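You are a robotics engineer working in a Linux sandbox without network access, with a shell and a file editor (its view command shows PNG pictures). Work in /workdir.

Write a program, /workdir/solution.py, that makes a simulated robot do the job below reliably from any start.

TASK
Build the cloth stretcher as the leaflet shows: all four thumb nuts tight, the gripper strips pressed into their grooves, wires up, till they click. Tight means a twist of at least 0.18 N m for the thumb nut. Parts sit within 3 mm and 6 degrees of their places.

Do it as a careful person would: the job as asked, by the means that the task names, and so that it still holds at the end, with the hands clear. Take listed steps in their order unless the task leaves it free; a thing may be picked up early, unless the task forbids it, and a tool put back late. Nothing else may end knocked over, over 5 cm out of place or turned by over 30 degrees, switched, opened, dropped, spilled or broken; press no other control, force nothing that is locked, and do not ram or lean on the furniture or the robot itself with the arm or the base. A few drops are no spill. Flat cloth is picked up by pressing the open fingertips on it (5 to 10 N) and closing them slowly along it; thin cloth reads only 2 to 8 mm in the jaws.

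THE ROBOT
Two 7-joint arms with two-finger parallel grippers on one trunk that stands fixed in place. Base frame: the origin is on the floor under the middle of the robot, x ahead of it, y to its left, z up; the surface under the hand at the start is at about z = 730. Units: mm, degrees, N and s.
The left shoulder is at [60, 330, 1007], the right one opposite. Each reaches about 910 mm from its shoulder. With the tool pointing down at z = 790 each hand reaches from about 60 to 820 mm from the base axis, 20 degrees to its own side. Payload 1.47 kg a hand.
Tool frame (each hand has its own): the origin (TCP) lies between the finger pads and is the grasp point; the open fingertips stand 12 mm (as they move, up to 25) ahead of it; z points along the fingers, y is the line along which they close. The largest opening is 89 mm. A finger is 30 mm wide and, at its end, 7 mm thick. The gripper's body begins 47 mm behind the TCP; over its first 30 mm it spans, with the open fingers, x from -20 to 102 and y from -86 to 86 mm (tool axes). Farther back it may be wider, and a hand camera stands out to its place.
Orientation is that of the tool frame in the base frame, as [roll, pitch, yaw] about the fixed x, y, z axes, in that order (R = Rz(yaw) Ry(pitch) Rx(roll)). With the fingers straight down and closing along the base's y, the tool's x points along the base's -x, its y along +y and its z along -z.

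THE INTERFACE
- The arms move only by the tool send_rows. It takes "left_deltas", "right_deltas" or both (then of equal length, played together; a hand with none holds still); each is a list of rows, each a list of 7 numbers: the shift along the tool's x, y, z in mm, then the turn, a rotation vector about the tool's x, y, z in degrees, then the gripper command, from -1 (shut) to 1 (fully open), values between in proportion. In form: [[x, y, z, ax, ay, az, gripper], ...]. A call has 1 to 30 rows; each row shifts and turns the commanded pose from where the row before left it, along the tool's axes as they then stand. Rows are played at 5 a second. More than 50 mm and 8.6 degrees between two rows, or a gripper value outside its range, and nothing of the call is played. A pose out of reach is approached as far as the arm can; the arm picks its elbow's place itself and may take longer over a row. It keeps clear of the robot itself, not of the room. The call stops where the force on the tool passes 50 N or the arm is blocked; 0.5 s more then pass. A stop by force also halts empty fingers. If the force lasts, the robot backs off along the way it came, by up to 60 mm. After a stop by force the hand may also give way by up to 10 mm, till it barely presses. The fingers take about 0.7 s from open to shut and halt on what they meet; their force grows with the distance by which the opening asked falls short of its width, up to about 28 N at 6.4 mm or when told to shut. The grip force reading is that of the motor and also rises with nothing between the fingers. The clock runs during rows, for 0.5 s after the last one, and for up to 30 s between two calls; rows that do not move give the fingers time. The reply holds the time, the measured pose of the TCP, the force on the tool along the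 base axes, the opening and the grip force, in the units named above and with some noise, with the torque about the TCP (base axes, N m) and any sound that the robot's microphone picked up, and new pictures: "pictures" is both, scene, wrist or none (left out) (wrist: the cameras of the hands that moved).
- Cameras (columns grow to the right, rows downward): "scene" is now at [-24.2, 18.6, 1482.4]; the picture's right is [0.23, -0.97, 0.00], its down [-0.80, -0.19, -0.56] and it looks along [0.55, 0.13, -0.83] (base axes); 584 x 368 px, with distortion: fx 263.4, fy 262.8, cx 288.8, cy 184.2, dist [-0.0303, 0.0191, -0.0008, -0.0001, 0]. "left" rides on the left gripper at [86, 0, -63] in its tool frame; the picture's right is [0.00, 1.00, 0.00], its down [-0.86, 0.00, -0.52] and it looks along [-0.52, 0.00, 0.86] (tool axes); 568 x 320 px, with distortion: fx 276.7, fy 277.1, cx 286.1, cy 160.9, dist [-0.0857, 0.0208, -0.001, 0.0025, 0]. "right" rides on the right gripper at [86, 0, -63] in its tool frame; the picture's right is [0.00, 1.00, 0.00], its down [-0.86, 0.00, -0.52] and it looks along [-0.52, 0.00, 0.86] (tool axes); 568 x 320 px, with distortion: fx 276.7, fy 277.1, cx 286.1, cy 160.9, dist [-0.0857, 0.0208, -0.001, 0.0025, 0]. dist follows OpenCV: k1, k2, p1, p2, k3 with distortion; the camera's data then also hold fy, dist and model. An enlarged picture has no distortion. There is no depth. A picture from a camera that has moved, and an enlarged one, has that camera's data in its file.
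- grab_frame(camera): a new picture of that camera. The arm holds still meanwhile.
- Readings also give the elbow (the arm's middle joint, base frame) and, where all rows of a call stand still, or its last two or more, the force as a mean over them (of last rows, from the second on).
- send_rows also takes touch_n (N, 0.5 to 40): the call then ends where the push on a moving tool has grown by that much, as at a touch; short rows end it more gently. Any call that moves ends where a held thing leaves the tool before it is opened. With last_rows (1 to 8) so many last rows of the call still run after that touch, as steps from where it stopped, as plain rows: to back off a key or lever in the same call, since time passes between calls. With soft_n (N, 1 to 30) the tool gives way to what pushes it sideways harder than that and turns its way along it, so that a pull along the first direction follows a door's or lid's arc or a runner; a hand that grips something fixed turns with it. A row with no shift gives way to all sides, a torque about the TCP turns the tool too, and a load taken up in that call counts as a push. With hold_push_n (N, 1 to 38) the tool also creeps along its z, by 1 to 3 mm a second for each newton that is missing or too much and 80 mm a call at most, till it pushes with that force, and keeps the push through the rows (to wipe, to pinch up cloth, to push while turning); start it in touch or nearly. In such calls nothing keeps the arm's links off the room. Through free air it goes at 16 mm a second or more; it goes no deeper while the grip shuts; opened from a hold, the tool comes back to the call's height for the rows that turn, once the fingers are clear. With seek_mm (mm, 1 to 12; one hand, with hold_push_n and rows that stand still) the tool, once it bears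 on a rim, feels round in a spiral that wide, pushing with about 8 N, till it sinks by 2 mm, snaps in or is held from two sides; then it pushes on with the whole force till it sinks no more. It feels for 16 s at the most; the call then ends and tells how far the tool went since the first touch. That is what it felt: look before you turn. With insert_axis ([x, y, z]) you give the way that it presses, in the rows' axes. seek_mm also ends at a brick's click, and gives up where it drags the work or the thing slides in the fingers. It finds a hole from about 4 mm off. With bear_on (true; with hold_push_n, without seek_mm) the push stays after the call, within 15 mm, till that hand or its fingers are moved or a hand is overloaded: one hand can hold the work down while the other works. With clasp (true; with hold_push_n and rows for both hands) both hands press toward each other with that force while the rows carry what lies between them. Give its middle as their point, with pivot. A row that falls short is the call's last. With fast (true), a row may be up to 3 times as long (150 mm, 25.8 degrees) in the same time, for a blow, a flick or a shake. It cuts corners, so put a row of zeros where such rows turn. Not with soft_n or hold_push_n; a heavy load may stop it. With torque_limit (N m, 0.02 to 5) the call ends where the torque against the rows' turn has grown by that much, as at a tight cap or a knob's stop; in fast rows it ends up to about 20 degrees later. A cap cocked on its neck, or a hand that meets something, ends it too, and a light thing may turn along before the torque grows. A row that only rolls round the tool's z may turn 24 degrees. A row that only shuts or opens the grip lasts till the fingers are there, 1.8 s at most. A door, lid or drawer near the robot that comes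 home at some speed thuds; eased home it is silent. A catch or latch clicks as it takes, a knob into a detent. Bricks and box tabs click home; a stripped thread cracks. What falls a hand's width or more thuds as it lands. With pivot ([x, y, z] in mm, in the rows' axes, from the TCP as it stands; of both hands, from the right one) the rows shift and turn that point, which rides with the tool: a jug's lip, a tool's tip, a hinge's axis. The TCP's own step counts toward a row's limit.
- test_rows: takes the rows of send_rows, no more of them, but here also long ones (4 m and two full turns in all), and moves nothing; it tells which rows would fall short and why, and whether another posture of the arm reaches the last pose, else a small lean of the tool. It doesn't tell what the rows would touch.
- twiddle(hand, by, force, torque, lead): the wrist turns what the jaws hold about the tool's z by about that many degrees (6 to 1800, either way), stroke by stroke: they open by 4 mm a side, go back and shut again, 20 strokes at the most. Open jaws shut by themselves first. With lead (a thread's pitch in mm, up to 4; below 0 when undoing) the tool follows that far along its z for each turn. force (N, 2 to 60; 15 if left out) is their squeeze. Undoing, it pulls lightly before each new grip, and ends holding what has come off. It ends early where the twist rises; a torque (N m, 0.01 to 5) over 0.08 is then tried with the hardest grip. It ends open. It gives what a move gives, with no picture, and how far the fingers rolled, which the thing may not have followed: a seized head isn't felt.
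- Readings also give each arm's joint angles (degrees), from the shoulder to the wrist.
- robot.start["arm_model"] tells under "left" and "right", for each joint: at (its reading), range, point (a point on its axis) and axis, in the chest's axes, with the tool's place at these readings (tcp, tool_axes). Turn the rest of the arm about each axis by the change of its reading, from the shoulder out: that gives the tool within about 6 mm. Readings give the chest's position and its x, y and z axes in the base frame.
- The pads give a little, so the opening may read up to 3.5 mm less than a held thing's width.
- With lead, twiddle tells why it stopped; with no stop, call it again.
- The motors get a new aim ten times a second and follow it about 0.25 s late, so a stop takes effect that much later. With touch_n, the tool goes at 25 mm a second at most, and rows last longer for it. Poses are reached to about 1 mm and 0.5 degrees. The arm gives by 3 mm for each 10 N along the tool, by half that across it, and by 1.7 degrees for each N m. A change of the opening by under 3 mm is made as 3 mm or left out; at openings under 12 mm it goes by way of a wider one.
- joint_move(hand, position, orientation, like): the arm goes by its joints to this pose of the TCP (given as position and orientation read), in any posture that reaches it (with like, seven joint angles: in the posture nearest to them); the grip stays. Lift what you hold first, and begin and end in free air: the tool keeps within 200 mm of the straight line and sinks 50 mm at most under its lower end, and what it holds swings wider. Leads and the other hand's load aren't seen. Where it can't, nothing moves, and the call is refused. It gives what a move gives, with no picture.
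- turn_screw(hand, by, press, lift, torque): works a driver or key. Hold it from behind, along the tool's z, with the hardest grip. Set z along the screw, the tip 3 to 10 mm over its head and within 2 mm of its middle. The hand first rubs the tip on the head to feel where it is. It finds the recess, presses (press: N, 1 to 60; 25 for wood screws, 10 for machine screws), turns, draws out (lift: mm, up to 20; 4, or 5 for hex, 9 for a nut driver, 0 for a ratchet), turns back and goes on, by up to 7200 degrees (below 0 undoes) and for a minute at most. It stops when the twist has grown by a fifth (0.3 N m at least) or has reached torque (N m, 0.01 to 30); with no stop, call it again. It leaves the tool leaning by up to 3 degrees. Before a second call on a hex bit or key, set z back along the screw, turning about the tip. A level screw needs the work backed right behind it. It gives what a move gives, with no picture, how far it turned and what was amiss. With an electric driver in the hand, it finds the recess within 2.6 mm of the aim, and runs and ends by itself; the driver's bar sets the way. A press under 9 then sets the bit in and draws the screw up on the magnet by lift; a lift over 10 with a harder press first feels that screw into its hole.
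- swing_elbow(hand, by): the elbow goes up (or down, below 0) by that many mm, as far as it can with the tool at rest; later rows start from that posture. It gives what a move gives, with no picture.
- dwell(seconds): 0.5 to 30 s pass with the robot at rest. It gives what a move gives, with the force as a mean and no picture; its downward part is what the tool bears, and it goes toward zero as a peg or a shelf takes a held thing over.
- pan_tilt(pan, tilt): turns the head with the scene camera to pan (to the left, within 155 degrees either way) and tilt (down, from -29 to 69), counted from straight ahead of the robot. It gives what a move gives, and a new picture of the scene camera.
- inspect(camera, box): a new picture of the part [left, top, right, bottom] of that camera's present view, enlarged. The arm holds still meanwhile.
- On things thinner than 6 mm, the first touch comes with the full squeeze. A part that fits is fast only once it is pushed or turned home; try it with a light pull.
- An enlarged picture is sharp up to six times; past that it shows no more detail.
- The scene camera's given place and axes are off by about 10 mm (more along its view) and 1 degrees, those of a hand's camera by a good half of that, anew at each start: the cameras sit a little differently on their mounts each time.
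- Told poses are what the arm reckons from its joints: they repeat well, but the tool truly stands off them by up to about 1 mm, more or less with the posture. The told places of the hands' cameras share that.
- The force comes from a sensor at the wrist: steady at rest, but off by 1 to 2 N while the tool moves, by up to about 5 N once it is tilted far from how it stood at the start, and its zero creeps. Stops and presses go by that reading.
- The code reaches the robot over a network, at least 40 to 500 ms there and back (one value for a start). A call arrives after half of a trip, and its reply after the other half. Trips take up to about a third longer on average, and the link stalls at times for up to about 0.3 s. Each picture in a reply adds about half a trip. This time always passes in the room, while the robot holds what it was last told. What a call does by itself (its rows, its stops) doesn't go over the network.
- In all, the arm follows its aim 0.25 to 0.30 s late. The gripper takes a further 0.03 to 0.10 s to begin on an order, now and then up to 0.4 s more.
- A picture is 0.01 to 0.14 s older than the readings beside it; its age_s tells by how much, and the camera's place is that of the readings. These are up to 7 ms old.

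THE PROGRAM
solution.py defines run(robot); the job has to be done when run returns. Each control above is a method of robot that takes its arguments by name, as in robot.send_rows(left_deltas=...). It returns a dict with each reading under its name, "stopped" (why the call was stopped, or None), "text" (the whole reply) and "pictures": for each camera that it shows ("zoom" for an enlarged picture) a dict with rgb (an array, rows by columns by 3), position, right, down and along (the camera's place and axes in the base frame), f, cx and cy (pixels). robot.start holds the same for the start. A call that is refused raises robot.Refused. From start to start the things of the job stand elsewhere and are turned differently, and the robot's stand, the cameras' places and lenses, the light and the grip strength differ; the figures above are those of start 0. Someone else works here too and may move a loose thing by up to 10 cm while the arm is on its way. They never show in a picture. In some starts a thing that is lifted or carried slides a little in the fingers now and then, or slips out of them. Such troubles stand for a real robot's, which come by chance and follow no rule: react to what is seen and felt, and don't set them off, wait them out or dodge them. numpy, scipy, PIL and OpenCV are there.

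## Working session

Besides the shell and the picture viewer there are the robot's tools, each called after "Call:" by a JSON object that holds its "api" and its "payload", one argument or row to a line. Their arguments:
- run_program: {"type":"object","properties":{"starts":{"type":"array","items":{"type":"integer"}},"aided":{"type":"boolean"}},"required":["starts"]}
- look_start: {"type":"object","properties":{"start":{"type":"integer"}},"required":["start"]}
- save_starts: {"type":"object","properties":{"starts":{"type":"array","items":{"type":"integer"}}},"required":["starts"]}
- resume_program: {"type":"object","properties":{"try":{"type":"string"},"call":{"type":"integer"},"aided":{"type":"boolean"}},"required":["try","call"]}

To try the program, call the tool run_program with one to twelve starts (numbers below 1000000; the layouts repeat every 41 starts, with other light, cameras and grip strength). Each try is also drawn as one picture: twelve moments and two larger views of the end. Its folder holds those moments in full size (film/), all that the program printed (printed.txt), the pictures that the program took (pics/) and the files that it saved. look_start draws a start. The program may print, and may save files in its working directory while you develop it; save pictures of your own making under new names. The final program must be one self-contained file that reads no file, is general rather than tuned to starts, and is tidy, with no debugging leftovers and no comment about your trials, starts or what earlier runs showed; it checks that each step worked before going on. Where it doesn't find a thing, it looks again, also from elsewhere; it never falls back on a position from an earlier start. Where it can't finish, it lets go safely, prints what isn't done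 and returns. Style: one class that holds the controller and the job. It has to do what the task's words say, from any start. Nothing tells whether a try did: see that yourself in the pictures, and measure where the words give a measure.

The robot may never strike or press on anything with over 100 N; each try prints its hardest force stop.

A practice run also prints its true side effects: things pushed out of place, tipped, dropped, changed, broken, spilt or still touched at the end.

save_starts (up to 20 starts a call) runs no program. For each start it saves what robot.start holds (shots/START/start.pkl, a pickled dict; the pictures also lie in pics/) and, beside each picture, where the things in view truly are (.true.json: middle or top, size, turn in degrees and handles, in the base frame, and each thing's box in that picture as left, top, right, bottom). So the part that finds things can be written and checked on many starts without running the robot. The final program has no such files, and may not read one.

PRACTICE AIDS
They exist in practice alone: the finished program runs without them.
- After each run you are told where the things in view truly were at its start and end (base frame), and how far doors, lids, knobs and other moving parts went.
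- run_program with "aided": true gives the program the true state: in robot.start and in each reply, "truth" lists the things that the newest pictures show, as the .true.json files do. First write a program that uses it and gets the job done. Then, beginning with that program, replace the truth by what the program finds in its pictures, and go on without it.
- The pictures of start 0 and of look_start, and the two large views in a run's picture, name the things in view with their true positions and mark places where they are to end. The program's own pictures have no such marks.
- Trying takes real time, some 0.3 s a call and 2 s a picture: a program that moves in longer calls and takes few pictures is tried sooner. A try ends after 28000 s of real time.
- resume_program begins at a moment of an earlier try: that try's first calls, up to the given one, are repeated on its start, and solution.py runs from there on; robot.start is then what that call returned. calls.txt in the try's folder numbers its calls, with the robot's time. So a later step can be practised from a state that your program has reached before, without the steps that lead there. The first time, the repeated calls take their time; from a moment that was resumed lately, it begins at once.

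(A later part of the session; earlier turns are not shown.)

```bash
cd /workdir && cat src/50_build.py src/60_fasten.py src/70_run.py
```

```text
    # ------------------------------------------------------------ making room

    def studs_in_reach(self, pose, limit):
        """Whether a hand that points straight down reaches each stud of a base in this pose."""
        return all(min(self.extension(hand, pose @ place @ shift(z=50) @ FINGERS_DOWN) for hand in HANDS) < limit for place in PLACES['nut'])

    def working_pose(self):
        """Where the base has to stand for all studs to be in reach: as near as can be to where it is."""
        fixtures = placed(*[(f.pose, f.boxes) for f in self.fixtures])
        if not self.studs_in_reach(self.base.pose, 636):
            for step in sorted(itertools.product(range(-110, 1, 5), range(-60, 61, 5)), key=norm):
                pose = shift(*step) @ self.base.pose
                if self.studs_in_reach(pose, 628) and gap(placed((pose @ shift(z=9), FINISHED)), fixtures) > 7:
                    return pose
        return self.base.pose

    def building_site(self):
        """The room that the stretcher will take up, here and on the way to its working pose."""
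        goal = self.working_pose()
        return [(blend(self.base.pose, goal, share), FINISHED) for share in (0, .5, 1)]

    def hemmed_in(self, part, pose, site):
        """Whether a part in this pose is in the stretcher's way, or could not be taken from beside it."""
        room = gap(placed((pose, part.shape.bulk)), placed(*site), 90)
        return room < 8 or (room < 90 and next(self.pick_plans(part, pose, site), None) is None)

    def make_room(self):
        """Moves the parts that would be hemmed in, while they are still easy to take."""
        site = self.building_site()
        for part in self.loose():
            if part.kind not in ('cheek', 'brace') and self.hemmed_in(part, part.pose, site):
                part = part if part.sure else self.examine(part)
                if self.hemmed_in(part, part.pose, site):
                    self.move_aside(part, lambda pose: not self.hemmed_in(part, pose, site))

    def slide_base(self, goal):
        """Slides the stretcher over the mat by its brace."""
        brace = next(part for part in self.built() if part.kind == 'brace')
        obstacles, width, options = self.obstacles([brace]), brace.shape.size[1], []
        for hand, yaw, spot in itertools.product(HANDS, (0, 180), (0, -25, 25)):
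            grasp = brace.place @ turn(z=yaw) @ shift(spot, 0, 20) @ FINGERS_DOWN @ shift(z=-fingertip(width))
            cost = self.effort(hand, self.base.pose @ grasp, width + 14, obstacles, 75) + self.strain(hand, shift(z=75) @ goal @ grasp)
            options.append((cost + abs(spot) / 25, len(options), hand, grasp))
        cost, _, hand, grasp = min(options)
        if cost == np.inf:
            raise Trouble('no hand reaches the brace to slide the stretcher')
        self.hover(hand, shift(z=75) @ self.base.pose @ grasp, width + 14, brace)
        self.close_on(hand, self.base.pose @ grasp, width, 'brace')
        before = self.tool(hand)
        self.line(hand, shift(*(goal - self.base.pose)[:2, 3]) @ self.aim[hand], (4, 2), touch_n=20)
        self.base.pose = shift(*(self.tool(hand) - before)[:2, 3]) @ self.base.pose
        self.set_jaws(hand, width + 14)
        self.back_off(hand, shift(z=75) @ self.aim[hand])
        self.sight(hand, brace, brace.place)

    def hover(self, hand, pose, opening, part):
        """Takes an empty hand to a pose over a part of the stretcher and sights that part."""
        self.park(OTHER[hand])
        self.grip[hand] = 2 * opening / OPEN - 1
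        self.travel(hand, pose)
        return self.sight(hand, part, part.place)

    # ------------------------------------------------------------ building

    def fetch(self, kind):
        """Takes up a part of this kind in a grasp that suits one of its places; returns the hand."""
        if not self.loose(kind):
            self.survey()
        if not self.loose(kind):
            self.sweep(kind)
        if not self.loose(kind):
            self.mirages.clear()
            raise Trouble(f'no loose {kind} is in sight')
        part = min(self.loose(kind), key=lambda part: (
            self.noted(self.setbacks, kind, part.pose) + norm(part.pose[:2, 3] - (300, 0)) / 400 - part.score))

        def handy(pose):
            plan = self.direct_plan(part, pose) if kind != 'nut' or pose[2, 2] > .995 else None
            return plan is not None and plan.cost < 3.5

        for moves_left in range(4, -1, -1):
            part = self.examine(part)
            self.setbacks.append((kind, part.pose[:3, 3]))
            if handy(part.pose) or not moves_left or not self.move_aside(part, handy):
                break
        plan = self.direct_plan(part, part.pose)
        if not plan:
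            raise Trouble(f'there is no way to take the {kind} to its place')
        self.take(part, plan)
        return plan.hand

    def watch(self, hand, part, place):
        """Brings the free hand to where its camera sees this place from the side."""
        watcher, goal = OTHER[hand], self.base.pose @ place
        marks = apply(goal, [(x * part.shape.size[0] / 2, 0, HOLDS[part.kind].depth + 4) for x in (-1.05, -.8, .8, 1.05)])
        target, solids = marks.mean(0), self.obstacles(extra=self.arm(hand)[:2])
        aims = []
        for bearing, tilt, further in itertools.product(range(45, 136, 15), (62, 52, 42), (1, 1.3)):
            aim = (turn(z=SIDE[watcher] * bearing) @ turn(y=tilt))[:3, 2] * further
            lengthwise = 0 if part.kind == 'nut' else (unit(aim[:2]) @ goal[:2, 0]) ** 2
            aims.append((aim, .7 * lengthwise + (62 - tilt) / 25 + further + 4 * hidden(marks, target + 310 * aim, solids).mean()))
        stand = self.viewpoint(watcher, target, 310, aims=aims, beside=self.arm(hand, room=20))
        if stand.cost < np.inf:
            self.grip[watcher] = 1.
            self.travel(watcher, stand.pose)

    def side_views(self, camera, part, place):
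        """Enlarged views of a part and its place, end by end."""
        half, station = part.shape.size[0] / 2, Record(pose=np.eye(4), kind='error')
        spans = [(-half, half)] if half < 100 or camera == 'scene' else [(-half, 0), (0, half)]
        poses = self.pose_of(part), self.base.pose @ place
        marks = [[apply(pose, (x, 0, z)) for pose in poses for x in span for z in (0, part.shape.size[2])] for span in spans]
        return [view for points in marks if (view := self.zoom_on(camera, points, 22, station))]

    def find_tilt(self, views, cheek):
        """Sets a cheek to the tilt in its slot that fits the views best."""
        options = []
        for tilt in (0, 2, -2, 4, -4):
            cheek.pose = cheek.place @ turn(x=tilt)
            share = self.fit(views, [cheek], [(cheek, (.4, .4, .3, 1, .05, .15))], (1.6, 1, .7))[0].share
            options.append((share - .01 * abs(tilt), tilt, cheek.pose))
            if share > .85:
                break
        cheek.pose = max(options)[2]

    def sight(self, hand, part, place):
        """Finds the part, the base and the parts that take it, from all three cameras at once."""
        views = [self.snap(hand), *self.side_views(OTHER[hand], part, place), *self.side_views('scene', part, place)]
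        for view in views[1:]:
            view.tools[hand] = views[0].tools[hand]
        seats = [other for other in self.built() if other.kind in HOLDS[part.kind].seats and other.carrier]
        frames = [(self.base, (1.5, 1.5, .7, .1, .1, .4)), *self.stations(views[::-1], (1, 1, 1, .15, .15, .15))]
        self.locate_base(views, frames, without=part)
        for seat in seats:
            if seat.kind == 'cheek':
                self.find_tilt(views, seat)
        frames += [(seat, (.4, .4, .1, .5 if seat.kind == 'cheek' else .05, .05, .15)) for seat in seats]
        parts = [part] + [other for other in self.built() if other is not part]
        loose = (3, .4, 2, .4, 2, .4) if part.carrier == hand else (1, 1, 1, 1, 1, 1)
        result = self.fit(views, parts, [(part, loose), *frames], (2.5, 1.6, 1, .7, .5))[0]
        if result.share < .75:
            self.search(views, part, np.eye(3), 2 * np.array(loose))
            result = self.fit(views, parts, [(part, loose), *frames], (2.5, 1.6, 1, .7, .5))[0]
        return result

    def ends(self, part, place):
        """Where the two ends of a part's underside are, from their places and in the frame of the place."""
        ends = np.array([(s * min(100, part.shape.size[0] / 2), 0, 0) for s in (-1, 1)])
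        return apply(inverse(self.base.pose @ place) @ self.pose_of(part), ends) - ends

    def rims(self, kind, place):
        """How far the two rims that take a part's ends truly lie from their places, in the frame of the place."""
        seats = [part for part in self.built() if part.kind in HOLDS[kind].seats and part.carrier]
        offsets = np.zeros((2, 3))
        for k, s in enumerate((-1, 1) if seats else ()):
            rim = s * min(100, SHAPES[kind].size[0] / 2), 0, HOLDS[kind].rim
            seat = min(seats, key=lambda seat: abs(apply(inverse(seat.place) @ place, rim)[1]))
            offsets[k] = apply(inverse(place) @ seat.pose @ inverse(seat.place) @ place, rim) - rim
        return offsets

    def way_in(self, part, place, scatter):
        """Tool poses that take the held part into its place: the end far from the fingers first, each end aimed at its own rim."""
        hold, half = HOLDS[part.kind], min(100, part.shape.size[0] / 2)
        first = int(part.grasp.tool[0, 3] < 0)
        drops = np.radians(1.6) * half * np.array([-1, 1]) * (2 * first - 1)
        rims, heights = self.rims(part.kind, place)[:, :2] + scatter, self.ends(part, place)[:, 2]
        top = min(hold.depth + 6, (heights + drops * ramp(heights.mean(), hold.level - 3, hold.level)).max())
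        marks = top, hold.rim + .5, hold.rim - .8, hold.rim - 5, hold.rim - 8, hold.level, hold.level - 3, -2.5
        settled = np.clip(rims[:, 0].mean(), -.5, .5)
        path = []
        for z in sorted((z for z in marks if -2.5 <= z <= top), reverse=True):
            along = np.interp(z - hold.rim, (-8, -5, -.8, .5), (settled, rims[1 - first, 0], rims[1 - first, 0], rims[first, 0]))
            slopes = np.degrees(np.array([drops[1] * ramp(z, hold.level - 3, hold.level), (rims[1, 1] - rims[0, 1]) / 2]) / half)
            path.append(self.base.pose @ place @ shift(along, rims[:, 1].mean(), z) @ turn(0, *slopes) @ inverse(part.pose))
        return path

    def insert(self, hand, place):
        """Lowers the held part into its place. Where it meets a rim, it lifts a little, looks and tries anew."""
        part, chance = self.held[hand], np.random.default_rng(0)
        for attempt in range(25):
            if self.sight(hand, part, place).share < .5:
                raise Trouble(f'the {part.kind} does not show well in the fingers')
            height = self.ends(part, place)[:, 2].max()
            if height < HOLDS[part.kind].home:
                return
            path = self.way_in(part, place, min(.07 * attempt, .4) * chance.standard_normal((2, 2)).clip(-2, 2))
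            self.line(hand, path[0], (4, 2))
            self.send(hand, self.rows(hand, [self.aim[hand], *path[1:]], (1.6, 1)) + self.still(hand),
                      touch_n=6 if height < HOLDS[part.kind].level else 3.5)
            self.note('insert', attempt, self.ends(part, place)[:, 2].mean(), self.ends(part, place), self.rims(part.kind, place)[:, :2], self.load(hand))
            if self.ends(part, place)[:, 2].mean() > HOLDS[part.kind].home - .4:
                self.line(hand, shift(z=2.5) @ self.aim[hand], (3, 2))
        raise Trouble(f'the {part.kind} does not go into its place')

    def add(self, kind):
        """Fetches a part, sets it in its place and checks that it stays there when let go."""
        hand = self.fetch(kind)
        part = self.held[hand]
        cost, place = self.best_place(hand, kind, part.grasp, self.obstacles())
        if cost == np.inf:
            raise Trouble(f'the {kind} has slid too far in the fingers')
        self.travel(hand, shift(z=HOLDS[kind].depth + 12) @ self.base.pose @ place @ inverse(part.pose))
        if kind != 'nut':
            self.watch(hand, part, place)
        self.insert(hand, place)
        part.place = place
        self.let_go(hand, 'base')
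        part.pose = part.pose if kind == 'nut' else place
        self.check_seated(part, self.sight(hand, part, place), HOLDS[kind].home)
        part.fast = kind not in ('nut', 'strip')

    def check_seated(self, part, sighting, height):
        """A part that does not show in its place, at most this high, counts as loose again."""
        ends = self.ends(part, part.place)
        self.note('confirm', sighting, ends)
        if sighting.share < .5 or ends[:, 2].max() > height or abs(ends[:, :2]).max() > 2.5:
            part.pose, part.carrier, part.sure = self.pose_of(part), None, False
            raise Trouble(f'the {part.kind} does not sit in its place')

    # ------------------------------------------------------------ fastening

    def tighten(self, nut):
        """Turns a nut down its stud till the twist rises, and checks that it bears on the rail."""
        def around(hand, height):
            axis = (self.base.pose @ nut.place @ shift(*self.rims('nut', nut.place).mean(0)[:2], height + 3))[:3, 3]
            return shift(*axis) @ turn(z=heading(axis - self.shoulder[hand])) @ FINGERS_DOWN @ shift(z=-fingertip(width))

        width, tight = nut.shape.size[1], False
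        hand = min(HANDS, key=lambda hand: self.strain(hand, around(hand, 24)) + apart(self.tool(hand), around(hand, 24))[0] / 500)
        for _ in range(7):
            self.check_seated(nut, self.hover(hand, around(hand, 24), width + 12, nut), HOLDS['nut'].home)
            height = self.ends(nut, nut.place)[:, 2].mean()
            if tight and height < 1.5:
                nut.fast = True
                return
            self.reach_in(hand, around(hand, max(height, 0)), 'nut')
            reply = self.call('twiddle', hand=hand, by=1200, force=15, torque=TIGHT, lead=THREAD_PITCH)
            tight = 'rose to the torque' in (reply['stopped'] or '')
            nut.pose = nut.place @ shift(z=max(0, height - THREAD_PITCH * reply.get('fingers rolled', 0) / 360))
            self.back_off(hand, shift(z=22) @ self.aim[hand])
        raise Trouble('the nut does not get tight')

    def press_pose(self, strip, spot):
        """The best hand, and its pose in the base's frame, to press on a spot along a strip with shut fingers."""
        obstacles, options = self.obstacles([strip]), []
        for hand, yaw, lean in itertools.product(HANDS, range(0, 360, 30), (0, 12, -12, 24, -24)):
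            if lean or yaw % 180 == 0:
                pose = strip.place @ shift(spot, 0, 16) @ turn(z=yaw) @ turn(y=lean) @ FINGERS_DOWN @ shift(-13 * np.sign(lean), 0, -fingertip(0))
                cost = self.effort(hand, self.base.pose @ pose, 0, obstacles, 30) + abs(lean) / 12 + abs(wrap(yaw, 180)) / 90
                options.append((cost + apart(self.tool(hand), self.base.pose @ pose)[0] / 1000, len(options), hand, pose))
        if min(options)[0] == np.inf:
            raise Trouble('no hand reaches the strip to press it')
        return min(options)[2:]

    def press(self, strip):
        """Presses a strip down, a little harder at each step, till it clicks."""
        for spot in (0, -30, 30):
            hand, pose = self.press_pose(strip, spot)
            self.check_seated(strip, self.hover(hand, shift(z=30) @ self.base.pose @ pose, 0, strip), HOLDS['strip'].home)
            self.line(hand, shift(z=6) @ self.base.pose @ pose)
            heard = self.line(hand, shift(z=-5) @ self.base.pose @ pose, (1.6, 2), touch_n=4).get('heard', '')
            while 'snap' not in heard and self.load(hand)[2] < HARDEST_PRESS and (self.tool(hand) - self.base.pose @ pose)[2, 3] > -6:
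                step = np.r_[(GIVE * self.load(hand))[:2], -2.5]
                heard = self.line(hand, shift(*step) @ self.aim[hand], (1.3, 2)).get('heard', '')
            self.note('pressed', heard, self.load(hand), (self.tool(hand) - self.base.pose @ pose)[:3, 3])
            self.line(hand, shift(z=35) @ self.aim[hand], (6, 2))
            self.check_seated(strip, self.hover(hand, shift(z=30) @ self.base.pose @ pose, 30, strip), HOLDS['strip'].home)
            if 'snap' in heard:
                strip.fast = True
                return
        raise Trouble('the strip does not click')

    # ------------------------------------------------------------ the job

    def get_ready(self):
        for hand in HANDS:
            self.unwind(hand)
        self.calibrate()

    def next_step(self, kind):
        """Does the next thing that this step of the leaflet needs."""
        unfastened = [part for part in self.built() if part.kind == kind and not part.fast]
        if unfastened and kind in ('nut', 'strip'):
            (self.tighten if kind == 'nut' else self.press)(unfastened[0])
        elif unfastened:
            part = unfastened[0]
            hand = min(HANDS, key=lambda hand: norm(self.pose_of(part)[:3, 3] - self.shoulder[hand]))
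            stand = self.viewpoint(hand, self.pose_of(part)[:3, 3], 300).pose
            self.check_seated(part, self.hover(hand, stand, OPEN, part), HOLDS[kind].home)
            part.fast = True
        else:
            self.make_room()
            if kind not in ('cheek', 'brace') and apart(self.working_pose(), self.base.pose)[0] > 1:
                self.slide_base(self.working_pose())
            self.add(kind)

    def missing(self, kind):
        return len(PLACES[kind]) - sum(part.kind == kind and part.fast for part in self.parts)

    def free_hands(self):
        """Draws both hands back and lays down what they hold."""
        for hand in sorted(HANDS, key=lambda hand: -self.tool(hand)[2, 3]):
            part = self.held[hand]
            if not part:
                self.set_jaws(hand, max(self.width(hand) + 8, 20))
            if self.clearance(hand, self.tool(hand), self.obstacles()) < 10:
                self.back_off(hand, shift(z=20 + (HOLDS[part.kind].depth if part else 20)) @ self.aim[hand], (5, 3))
        for hand in HANDS:
            if self.held[hand]:
                self.park(OTHER[hand])
                self.set_aside(hand)

    def persist(self, done, step, tries):
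        """Repeats a step till done() holds. After a trouble it frees the hands and looks the table over."""
        shaken = False
        while not done():
            try:
                if shaken and self.mat:
                    self.free_hands()
                    self.survey()
                shaken = False
                step()
            except Trouble as trouble:
                self.note('TROUBLE', trouble)
                shaken, tries = True, tries - 1
                if not tries:
                    raise

    def run(self):
        try:
            self.persist(lambda: self.fixtures, self.get_ready, 3)
            home = self.base.pose
            for kind in PLACES:
                self.persist(lambda: not self.missing(kind), lambda: self.next_step(kind), 12)
            self.persist(lambda: apart(self.base.pose, home)[0] < 40, lambda: self.slide_base(home), 2)
        except Trouble as trouble:
            print(f'Stopped: {trouble}.')
        for leave in (self.free_hands, *[lambda hand=hand: self.park(hand) for hand in HANDS]):
            try:
                leave()
            except Trouble as trouble:
                print(f'While leaving: {trouble}.')
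        undone = [f'{self.missing(kind)} x {kind}' for kind in PLACES if self.missing(kind)]
        print('Not done: ' + ', '.join(undone) + '.' if undone else 'The stretcher is built.')


def run(robot):
    StretcherJob(robot).run()
```

```bash
cd /workdir && cat sm.py lg.sh t10.py; ls runs | tail -5; df -h /workdir | tail -1
```

```text
import sys,glob,re
for d in sorted(glob.glob(f'runs/{sys.argv[1]}_start*')):
    out=[]
    for l in open(d+'/log.txt'):
        w=l.split()
        if w[2]=='ADD': out.append(f"\n  {w[0]} {w[1]} "+l.split('ADD ')[1].split(' cpu')[0]+':')
        elif w[2]=='insert': out.append('%.0f'%float(w[4]))
        elif w[2]=='put_down': out.append('PD')
        elif w[2]=='sag': out.append('sag%.0f'%float(w[4]))
        elif w[2]=='confirm':
            v=[float(x) for x in re.findall(r'-?\d+\.\d*',l.split('}')[1])];out.append(re.search(r'share=\d(\S+)',l)[1]+'z%.1f'%max(v[2],v[5]))
        elif w[2]=='pressed': out.append('P:'+' '.join(w[3:7]))
        elif w[2]=='TROUBLE': out.append('!!'+' '.join(w[3:])[:90]+'!!')
        elif w[2]=='Traceback': out.append('\n  EXC '+l.strip()[-110:])
        elif w[2]=='>' and 'twiddle' in l: out.append('tw'+l.split('rolled: ')[1].split('.')[0]+('T' if 'rose to the torque' in l else '!'+l.split('stopped:')[1][:60] if 'stopped:' in l else '')+(l[l.index('heard'):][:20] if 'heard' in l else ''))
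        elif w[2]=='>' and 'changed by as much' not in l and not l.strip().endswith('} heard: snap'): out.append('<'+w[0]+' '+l.split('} ')[-1].strip()[:70]+'>')
        elif w[2].isupper(): out.append(' '.join(w[2:])[:70])
    s=' '.join(out)
    print(d,s if len(sys.argv)>2 else re.sub(r'\n  (\d+ t\d+ )(?!EXC)',r' | ',s))
#!/bin/bash
# lg.sh run pattern
for d in runs/$1_start*; do echo "== $d"; grep -E "$2" $d/log.txt | cut -c1-${3:-200}; done
from ol import *
import time
for f in sorted(glob.glob('runs/010_start*/st/*stock.pkl'))+sorted(glob.glob('runs/016_start*/st/*stock.pkl')):
    j,V=load(f);j.aim={h:j.tool(h) for h in HANDS};j.setbacks=[];j.take_stock(V[0],V[1:])
    t=time.time();site=j.building_site()
    print(f,j.base.pose[:2,3],(j.working_pose()-j.base.pose)[:2,3],[(p.kind,p.pose[:2,3].round()) for p in j.loose() if p.kind not in('cheek','brace') and j.hemmed_in(p,p.pose,site)],'%.1f'%(time.time()-t))
019_start0
020_start0
021_start0
022_start0
023_start0
/dev/vda        252G  3.5G   78G   5% /
```

Call:
{"api": "run_program", "payload": {
  "starts": [0,1,2,3,4,7,8,12]
}}

```text
start 0: the program ran to its end; ended at 1617 s after 1049 calls; force stops 0; side effects: none; picture: runs/024_start0/film.png
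truly, at the start (base frame, mm): side cheek middle [552.0, -38.0, 788.0], turned 0.0 degrees; side cheek middle [552.0, -92.0, 788.0], turned 0.0 degrees; brace middle [552.0, 311.0, 756.0], turned 0.0 degrees; cross rail middle [672.0, 468.0, 747.0], turned -90.0 degrees; cross rail middle [597.0, 468.0, 747.0], turned -90.0 degrees; side rail middle [522.0, 468.0, 747.0], turned -90.0 degrees; side rail middle [408.0, 487.0, 747.0], turned 84.0 degrees; thumb nut middle [667.0, -357.0, 737.0], turned 74.0 degrees; thumb nut middle [451.0, -151.0, 745.0], turned 92.0 degrees; thumb nut middle [762.0, -256.0, 737.0], turned -173.0 degrees; thumb nut middle [704.0, -299.0, 745.0], turned -172.0 degrees; gripper strip middle [640.0, -148.0, 746.0], turned 0.0 degrees; gripper strip middle [640.0, -198.0, 746.0], turned 0.0 degrees; gripper strip middle [401.0, -320.0, 745.0], turned -113.0 degrees; gripper strip middle [408.0, -152.0, 746.0], turned -93.0 degrees; stretcher base middle [562.0, 140.0, 747.0], turned -90.0 degrees
truly, at the end (base frame, mm): side cheek middle [562.0, 239.0, 796.0], turned 0.0 degrees; side cheek middle [563.0, 39.0, 796.0], turned 0.0 degrees; brace middle [562.0, 139.0, 775.0], turned 90.0 degrees; cross rail middle [462.0, 140.0, 825.0], turned -90.0 degrees; cross rail middle [663.0, 140.0, 825.0], turned -90.0 degrees; side rail middle [562.0, 240.0, 825.0], turned -180.0 degrees; side rail middle [563.0, 40.0, 825.0], turned 0.0 degrees; thumb nut middle [462.0, 239.0, 841.0], turned 62.0 degrees; thumb nut middle [662.0, 239.0, 841.0], turned 36.0 degrees; thumb nut middle [663.0, 40.0, 844.0], turned -63.0 degrees; thumb nut middle [463.0, 39.0, 841.0], turned -143.0 degrees; gripper strip middle [640.0, -148.0, 746.0], turned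 0.0 degrees; gripper strip middle [640.0, -198.0, 746.0], turned 0.0 degrees; gripper strip middle [401.0, -321.0, 745.0], turned -114.0 degrees; gripper strip middle [408.0, -152.0, 746.0], turned -93.0 degrees; yellow t-shirt middle [566.0, -710.0, 732.0], its own corners (two of the hem, then the upper outer ends) [[383.0, -845.0, 732.0], [384.0, -576.0, 735.0], [653.0, -501.0, 733.0], [653.0, -919.0, 733.0]], the middle of its top edge [726.0, -710.0, 732.0], 100% lying open
Stopped: no nut lies where one was seen.
Not done: 1 x nut, 4 x strip.

start 1: the program ran to its end; ended at 1971 s after 1335 calls; force stops 0; side effects: none; picture: runs/024_start1/film.png
truly, at the start (base frame, mm): side cheek middle [452.0, -238.0, 788.0], turned 0.0 degrees; side cheek middle [452.0, -292.0, 788.0], turned 0.0 degrees; brace middle [431.0, 111.0, 756.0], turned -4.0 degrees; cross rail middle [620.0, 286.0, 747.0], turned -117.0 degrees; cross rail middle [497.0, 268.0, 747.0], turned -90.0 degrees; side rail middle [422.0, 268.0, 747.0], turned -90.0 degrees; side rail middle [347.0, 268.0, 747.0], turned -90.0 degrees; thumb nut middle [279.0, -164.0, 745.0], turned 41.0 degrees; thumb nut middle [285.0, -413.0, 745.0], turned -169.0 degrees; thumb nut middle [285.0, -272.0, 745.0], turned 180.0 degrees; thumb nut middle [260.0, -331.0, 737.0], turned 75.0 degrees; gripper strip middle [457.0, -353.0, 746.0], turned -2.0 degrees; gripper strip middle [521.0, -391.0, 746.0], turned 2.0 degrees; gripper strip middle [641.0, -540.0, 738.0], turned -139.0 degrees; gripper strip middle [353.0, -551.0, 743.0], turned -75.0 degrees; stretcher base middle [462.0, -60.0, 747.0], turned -90.0 degrees
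truly, at the end (base frame, mm): side cheek middle [463.0, 39.0, 796.0], turned 0.0 degrees; side cheek middle [462.0, -160.0, 796.0], turned 0.0 degrees; brace middle [463.0, -60.0, 775.0], turned -90.0 degrees; cross rail middle [362.0, -61.0, 825.0], turned 90.0 degrees; cross rail middle [563.0, -60.0, 825.0], turned 90.0 degrees; side rail middle [462.0, -161.0, 825.0], turned 180.0 degrees; side rail middle [463.0, 40.0, 825.0], turned -180.0 degrees; thumb nut middle [362.0, -160.0, 841.0], turned 117.0 degrees; thumb nut middle [562.0, -161.0, 841.0], turned -89.0 degrees; thumb nut middle [563.0, 39.0, 847.0], turned -131.0 degrees; thumb nut middle [363.0, 40.0, 841.0], turned 1.0 degrees; gripper strip middle [457.0, -353.0, 746.0], turned -2.0 degrees; gripper strip middle [521.0, -391.0, 746.0], turned 2.0 degrees; gripper strip middle [641.0, -540.0, 738.0], turned -139.0 degrees; gripper strip middle [353.0, -552.0, 743.0], turned -75.0 degrees; thread reel middle [577.0, -640.0, 751.0], turned -90.0 degrees
Stopped: the left hand does not reach its goal.
Not done: 1 x nut, 4 x strip.

start 2: the program ran to its end; ended at 1969 s after 1110 calls; force stops 0; side effects: none; picture: runs/024_start2/film.png
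truly, at the start (base frame, mm): side cheek middle [552.0, -38.0, 788.0], turned 0.0 degrees; side cheek middle [552.0, -92.0, 788.0], turned 0.0 degrees; brace middle [552.0, 311.0, 756.0], turned 0.0 degrees; cross rail middle [758.0, 492.0, 745.0], turned 130.0 degrees; cross rail middle [619.0, 464.0, 747.0], turned 90.0 degrees; side rail middle [522.0, 468.0, 747.0], turned -90.0 degrees; side rail middle [430.0, 486.0, 747.0], turned 77.0 degrees; thumb nut middle [367.0, -253.0, 739.0], turned 23.0 degrees; thumb nut middle [483.0, -215.0, 745.0], turned 178.0 degrees; thumb nut middle [695.0, -360.0, 737.0], turned 12.0 degrees; thumb nut middle [787.0, -163.0, 737.0], turned 9.0 degrees; gripper strip middle [610.0, -152.0, 746.0], turned 10.0 degrees; gripper strip middle [640.0, -198.0, 746.0], turned 0.0 degrees; gripper strip middle [394.0, -106.0, 746.0], turned 81.0 degrees; gripper strip middle [507.0, -315.0, 744.0], turned 170.0 degrees; stretcher base middle [562.0, 140.0, 747.0], turned -90.0 degrees
truly, at the end (base frame, mm): side cheek middle [563.0, 238.0, 796.0], turned 0.0 degrees; side cheek middle [562.0, 38.0, 796.0], turned 0.0 degrees; brace middle [562.0, 138.0, 775.0], turned 90.0 degrees; cross rail middle [463.0, 140.0, 825.0], turned 90.0 degrees; cross rail middle [663.0, 138.0, 825.0], turned 90.0 degrees; side rail middle [562.0, 38.0, 825.0], turned 179.0 degrees; side rail middle [563.0, 239.0, 825.0], turned 0.0 degrees; thumb nut middle [663.0, 238.0, 841.0], turned -12.0 degrees; thumb nut middle [462.0, 39.0, 841.0], turned -165.0 degrees; thumb nut middle [662.0, 38.0, 841.0], turned 50.0 degrees; thumb nut middle [463.0, 239.0, 841.0], turned 4.0 degrees; gripper strip middle [463.0, 140.0, 837.0], turned 90.0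 degrees; gripper strip middle [663.0, 138.0, 837.0], turned 90.0 degrees; gripper strip middle [562.0, 38.0, 837.0], turned 179.0 degrees; gripper strip middle [563.0, 239.0, 837.0], turned 180.0 degrees; yellow t-shirt middle [565.0, -710.0, 732.0], its own corners (two of the hem, then the upper outer ends) [[383.0, -845.0, 732.0], [383.0, -576.0, 735.0], [653.0, -501.0, 733.0], [653.0, -919.0, 733.0]], the middle of its top edge [726.0, -710.0, 732.0], 100% lying open
The stretcher is built.

start 3: the program ran to its end; ended at 1785 s after 1044 calls; force stops 0; side effects: none; picture: runs/024_start3/film.png
truly, at the start (base frame, mm): side cheek middle [652.0, -138.0, 788.0], turned 0.0 degrees; side cheek middle [652.0, -192.0, 788.0], turned 0.0 degrees; brace middle [652.0, 211.0, 756.0], turned 0.0 degrees; cross rail middle [798.0, 417.0, 747.0], turned 64.0 degrees; cross rail middle [697.0, 368.0, 747.0], turned -90.0 degrees; side rail middle [622.0, 368.0, 747.0], turned -90.0 degrees; side rail middle [529.0, 390.0, 747.0], turned 88.0 degrees; thumb nut middle [460.0, -28.0, 737.0], turned 36.0 degrees; thumb nut middle [574.0, -332.0, 745.0], turned -10.0 degrees; thumb nut middle [557.0, -421.0, 742.0], turned 5.0 degrees; thumb nut middle [824.0, -116.0, 745.0], turned 97.0 degrees; gripper strip middle [740.0, -248.0, 746.0], turned 0.0 degrees; gripper strip middle [740.0, -298.0, 746.0], turned 0.0 degrees; gripper strip middle [484.0, -131.0, 746.0], turned 98.0 degrees; gripper strip middle [739.0, -406.0, 746.0], turned -138.0 degrees; stretcher base middle [662.0, 40.0, 747.0], turned -90.0 degrees
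truly, at the end (base frame, mm): side cheek middle [657.0, -63.0, 796.0], turned 0.0 degrees; side cheek middle [658.0, 137.0, 796.0], turned 0.0 degrees; brace middle [658.0, 37.0, 775.0], turned -90.0 degrees; cross rail middle [558.0, 37.0, 825.0], turned -90.0 degrees; cross rail middle [758.0, 36.0, 825.0], turned -90.0 degrees; side rail middle [658.0, -64.0, 825.0], turned 0.0 degrees; side rail middle [658.0, 137.0, 825.0], turned 0.0 degrees; thumb nut middle [557.0, -62.0, 841.0], turned -23.0 degrees; thumb nut middle [558.0, 137.0, 841.0], turned 33.0 degrees; thumb nut middle [758.0, 136.0, 841.0], turned -31.0 degrees; thumb nut middle [757.0, -63.0, 841.0], turned -70.0 degrees; gripper strip middle [558.0, 37.0, 837.0], turned 90.0 degrees; gripper strip middle [658.0, 137.0, 837.0], turned 0.0 degrees; gripper strip middle [658.0, -64.0, 837.0], turned 0.0 degrees; gripper strip middle [758.0, 36.0, 837.0], turned -90.0 degrees
The stretcher is built.

start 4: the program ran to its end; ended at 2095 s after 1079 calls; force stops 0; side effects: none; picture: runs/024_start4/film.png
truly, at the start (base frame, mm): side cheek middle [552.0, -138.0, 788.0], turned 0.0 degrees; side cheek middle [552.0, -192.0, 788.0], turned 0.0 degrees; brace middle [552.0, 211.0, 756.0], turned 0.0 degrees; cross rail middle [672.0, 368.0, 747.0], turned -90.0 degrees; cross rail middle [597.0, 368.0, 747.0], turned -90.0 degrees; side rail middle [511.0, 377.0, 747.0], turned 86.0 degrees; side rail middle [447.0, 368.0, 747.0], turned -90.0 degrees; thumb nut middle [408.0, -171.0, 745.0], turned 106.0 degrees; thumb nut middle [586.0, -338.0, 745.0], turned -66.0 degrees; thumb nut middle [764.0, -250.0, 737.0], turned 111.0 degrees; thumb nut middle [403.0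, -364.0, 745.0], turned 1.0 degrees; gripper strip middle [640.0, -248.0, 746.0], turned 0.0 degrees; gripper strip middle [640.0, -298.0, 746.0], turned 0.0 degrees; gripper strip middle [464.0, -248.0, 746.0], turned 0.0 degrees; gripper strip middle [809.0, -387.0, 738.0], turned 136.0 degrees; stretcher base middle [562.0, 40.0, 747.0], turned -90.0 degrees
truly, at the end (base frame, mm): side cheek middle [565.0, 140.0, 796.0], turned 0.0 degrees; side cheek middle [565.0, -60.0, 796.0], turned 0.0 degrees; brace middle [565.0, 40.0, 775.0], turned 90.0 degrees; cross rail middle [665.0, 40.0, 825.0], turned -90.0 degrees; cross rail middle [465.0, 39.0, 825.0], turned 90.0 degrees; side rail middle [564.0, 140.0, 825.0], turned 0.0 degrees; side rail middle [565.0, -61.0, 825.0], turned 0.0 degrees; thumb nut middle [465.0, -60.0, 841.0], turned 51.0 degrees; thumb nut middle [465.0, 140.0, 841.0], turned -129.0 degrees; thumb nut middle [665.0, 140.0, 841.0], turned -123.0 degrees; thumb nut middle [665.0, -60.0, 841.0], turned 19.0 degrees; gripper strip middle [465.0, 39.0, 837.0], turned 90.0 degrees; gripper strip middle [564.0, 140.0, 837.0], turned 0.0 degrees; gripper strip middle [565.0, -61.0, 837.0], turned -180.0 degrees; gripper strip middle [665.0, 40.0, 837.0], turned -90.0 degrees; thread reel middle [677.0, -540.0, 751.0], turned -90.0 degrees
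The stretcher is built.

start 7: the program ran to its end; ended at 597 s after 500 calls; force stops 0; side effects: none; picture: runs/024_start7/film.png
truly, at the start (base frame, mm): side cheek middle [502.0, -88.0, 788.0], turned 0.0 degrees; side cheek middle [502.0, -142.0, 788.0], turned 0.0 degrees; brace middle [502.0, 261.0, 756.0], turned 0.0 degrees; cross rail middle [706.0, 474.0, 745.0], turned 159.0 degrees; cross rail middle [547.0, 418.0, 747.0], turned -90.0 degrees; side rail middle [472.0, 418.0, 747.0], turned -90.0 degrees; side rail middle [322.0, 362.0, 745.0], turned 90.0 degrees; thumb nut middle [319.0, -331.0, 741.0], turned 118.0 degrees; thumb nut middle [332.0, -30.0, 745.0], turned -131.0 degrees; thumb nut middle [318.0, -203.0, 740.0], turned 157.0 degrees; thumb nut middle [611.0, -367.0, 741.0], turned 165.0 degrees; gripper strip middle [590.0, -198.0, 746.0], turned 0.0 degrees; gripper strip middle [590.0, -248.0, 746.0], turned 0.0 degrees; gripper strip middle [383.0, -272.0, 746.0], turned -98.0 degrees; gripper strip middle [576.0, -421.0, 738.0], turned 8.0 degrees; stretcher base middle [512.0, 90.0, 747.0], turned -90.0 degrees
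truly, at the end (base frame, mm): side cheek middle [512.0, 190.0, 796.0], turned 0.0 degrees; side cheek middle [511.0, -10.0, 796.0], turned 0.0 degrees; brace middle [511.0, 90.0, 775.0], turned 90.0 degrees; cross rail middle [412.0, 90.0, 825.0], turned 90.0 degrees; cross rail middle [612.0, 90.0, 825.0], turned 90.0 degrees; side rail middle [512.0, 190.0, 825.0], turned 0.0 degrees; side rail middle [321.0, 362.0, 745.0], turned 90.0 degrees; thumb nut middle [319.0, -331.0, 741.0], turned 118.0 degrees; thumb nut middle [332.0, -30.0, 745.0], turned -131.0 degrees; thumb nut middle [318.0, -203.0, 740.0], turned 157.0 degrees; thumb nut middle [611.0, -367.0, 741.0], turned 165.0 degrees; gripper strip middle [590.0, -198.0, 746.0], turned 0.0 degrees; gripper strip middle [590.0, -248.0, 746.0], turned 0.0 degrees; gripper strip middle [383.0, -272.0, 746.0], turned -98.0 degrees; gripper strip middle [576.0, -421.0, 738.0], turned 8.0 degrees; thread reel middle [627.0, -490.0, 751.0], turned -90.0 degrees
Stopped: no free way for the arm.
Not done: 1 x side rail, 4 x nut, 4 x strip.

start 8: the program ran to its end; ended at 3115 s after 1935 calls; force stops 0; side effects: none; picture: runs/024_start8/film.png
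truly, at the start (base frame, mm): side cheek middle [402.0, -188.0, 788.0], turned 0.0 degrees; side cheek middle [402.0, -242.0, 788.0], turned 0.0 degrees; brace middle [402.0, 161.0, 756.0], turned 0.0 degrees; cross rail middle [598.0, 287.0, 746.0], turned 6.0 degrees; cross rail middle [447.0, 318.0, 747.0], turned -90.0 degrees; side rail middle [372.0, 318.0, 747.0], turned -90.0 degrees; side rail middle [297.0, 318.0, 747.0], turned -90.0 degrees; thumb nut middle [503.0, -467.0, 741.0], turned -167.0 degrees; thumb nut middle [335.0, -376.0, 745.0], turned -118.0 degrees; thumb nut middle [706.0, -322.0, 737.0], turned 2.0 degrees; thumb nut middle [616.0, -306.0, 737.0], turned -135.0 degrees; gripper strip middle [490.0, -298.0, 746.0], turned 0.0 degrees; gripper strip middle [455.0, -345.0, 746.0], turned 168.0 degrees; gripper strip middle [210.0, -221.0, 738.0], turned 88.0 degrees; gripper strip middle [390.0, -482.0, 743.0], turned 157.0 degrees; stretcher base middle [412.0, -10.0, 747.0], turned -90.0 degrees
truly, at the end (base frame, mm): side cheek middle [411.0, 91.0, 796.0], turned 0.0 degrees; side cheek middle [411.0, -109.0, 796.0], turned 0.0 degrees; brace middle [411.0, -9.0, 775.0], turned -90.0 degrees; cross rail middle [311.0, -9.0, 825.0], turned -90.0 degrees; cross rail middle [511.0, -9.0, 825.0], turned 90.0 degrees; side rail middle [411.0, 91.0, 825.0], turned -180.0 degrees; side rail middle [411.0, -109.0, 825.0], turned 180.0 degrees; thumb nut middle [311.0, -109.0, 841.0], turned -15.0 degrees; thumb nut middle [511.0, -109.0, 841.0], turned -119.0 degrees; thumb nut middle [511.0, 91.0, 841.0], turned -157.0 degrees; thumb nut middle [311.0, 91.0, 841.0], turned -145.0 degrees; gripper strip middle [511.0, -9.0, 837.0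], turned 90.0 degrees; gripper strip middle [411.0, 91.0, 837.0], turned -180.0 degrees; gripper strip middle [210.0, -229.0, 738.0], turned 89.0 degrees; gripper strip middle [311.0, -9.0, 837.0], turned -90.0 degrees; thread reel middle [527.0, -590.0, 751.0], turned -90.0 degrees
Stopped: the fingers met something beside the strip.
Not done: 1 x strip.

start 12: the program ran to its end; ended at 258 s after 175 calls; force stops 0; side effects: gf brace is still touched; picture: runs/024_start12/film.png
truly, at the start (base frame, mm): side cheek middle [552.0, -38.0, 788.0], turned 0.0 degrees; side cheek middle [552.0, -92.0, 788.0], turned 0.0 degrees; brace middle [552.0, 311.0, 756.0], turned 0.0 degrees; cross rail middle [672.0, 468.0, 747.0], turned -90.0 degrees; cross rail middle [597.0, 468.0, 747.0], turned -90.0 degrees; side rail middle [522.0, 468.0, 747.0], turned -90.0 degrees; side rail middle [447.0, 468.0, 747.0], turned -90.0 degrees; thumb nut middle [406.0, -86.0, 745.0], turned 34.0 degrees; thumb nut middle [862.0, -148.0, 737.0], turned -130.0 degrees; thumb nut middle [741.0, -242.0, 737.0], turned -82.0 degrees; thumb nut middle [768.0, -188.0, 737.0], turned 63.0 degrees; gripper strip middle [640.0, -148.0, 746.0], turned 0.0 degrees; gripper strip middle [640.0, -198.0, 746.0], turned 0.0 degrees; gripper strip middle [693.0, -352.0, 738.0], turned -15.0 degrees; gripper strip middle [479.0, -145.0, 746.0], turned 3.0 degrees; yellow t-shirt middle [566.0, -710.0, 732.0], its own corners (two of the hem, then the upper outer ends) [[383.0, -845.0, 732.0], [384.0, -576.0, 735.0], [653.0, -501.0, 733.0], [653.0, -919.0, 733.0]], the middle of its top edge [726.0, -710.0, 732.0], 100% lying open
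truly, at the end (base frame, mm): side cheek middle [562.0, 240.0, 796.0], turned 0.0 degrees; side cheek middle [562.0, 40.0, 796.0], turned 0.0 degrees; brace middle [419.0, 554.0, 949.0], turned 32.0 degrees; cross rail middle [672.0, 468.0, 747.0], turned -90.0 degrees; cross rail middle [597.0, 468.0, 747.0], turned -90.0 degrees; side rail middle [522.0, 468.0, 747.0], turned -90.0 degrees; side rail middle [447.0, 468.0, 747.0], turned -90.0 degrees; thumb nut middle [406.0, -86.0, 745.0], turned 34.0 degrees; thumb nut middle [862.0, -148.0, 737.0], turned -130.0 degrees; thumb nut middle [741.0, -242.0, 737.0], turned -82.0 degrees; thumb nut middle [768.0, -188.0, 737.0], turned 63.0 degrees; gripper strip middle [640.0, -148.0, 746.0], turned 0.0 degrees; gripper strip middle [640.0, -198.0, 746.0], turned 0.0 degrees; gripper strip middle [693.0, -352.0, 738.0], turned -15.0 degrees; gripper strip middle [479.0, -145.0, 746.0], turned 3.0 degrees; yellow t-shirt middle [566.0, -710.0, 732.0], its own corners (two of the hem, then the upper outer ends) [[383.0, -845.0, 732.0], [384.0, -576.0, 735.0], [653.0, -501.0, 733.0], [653.0, -919.0, 733.0]], the middle of its top edge [726.0, -710.0, 732.0], 100% lying open
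Stopped: joint_move was refused: it found no way there; nothing moved.
While leaving: joint_move was refused: it found no way there; nothing moved.
Not done: 1 x brace, 2 x cross rail, 2 x side rail, 4 x nut, 4 x strip.
```

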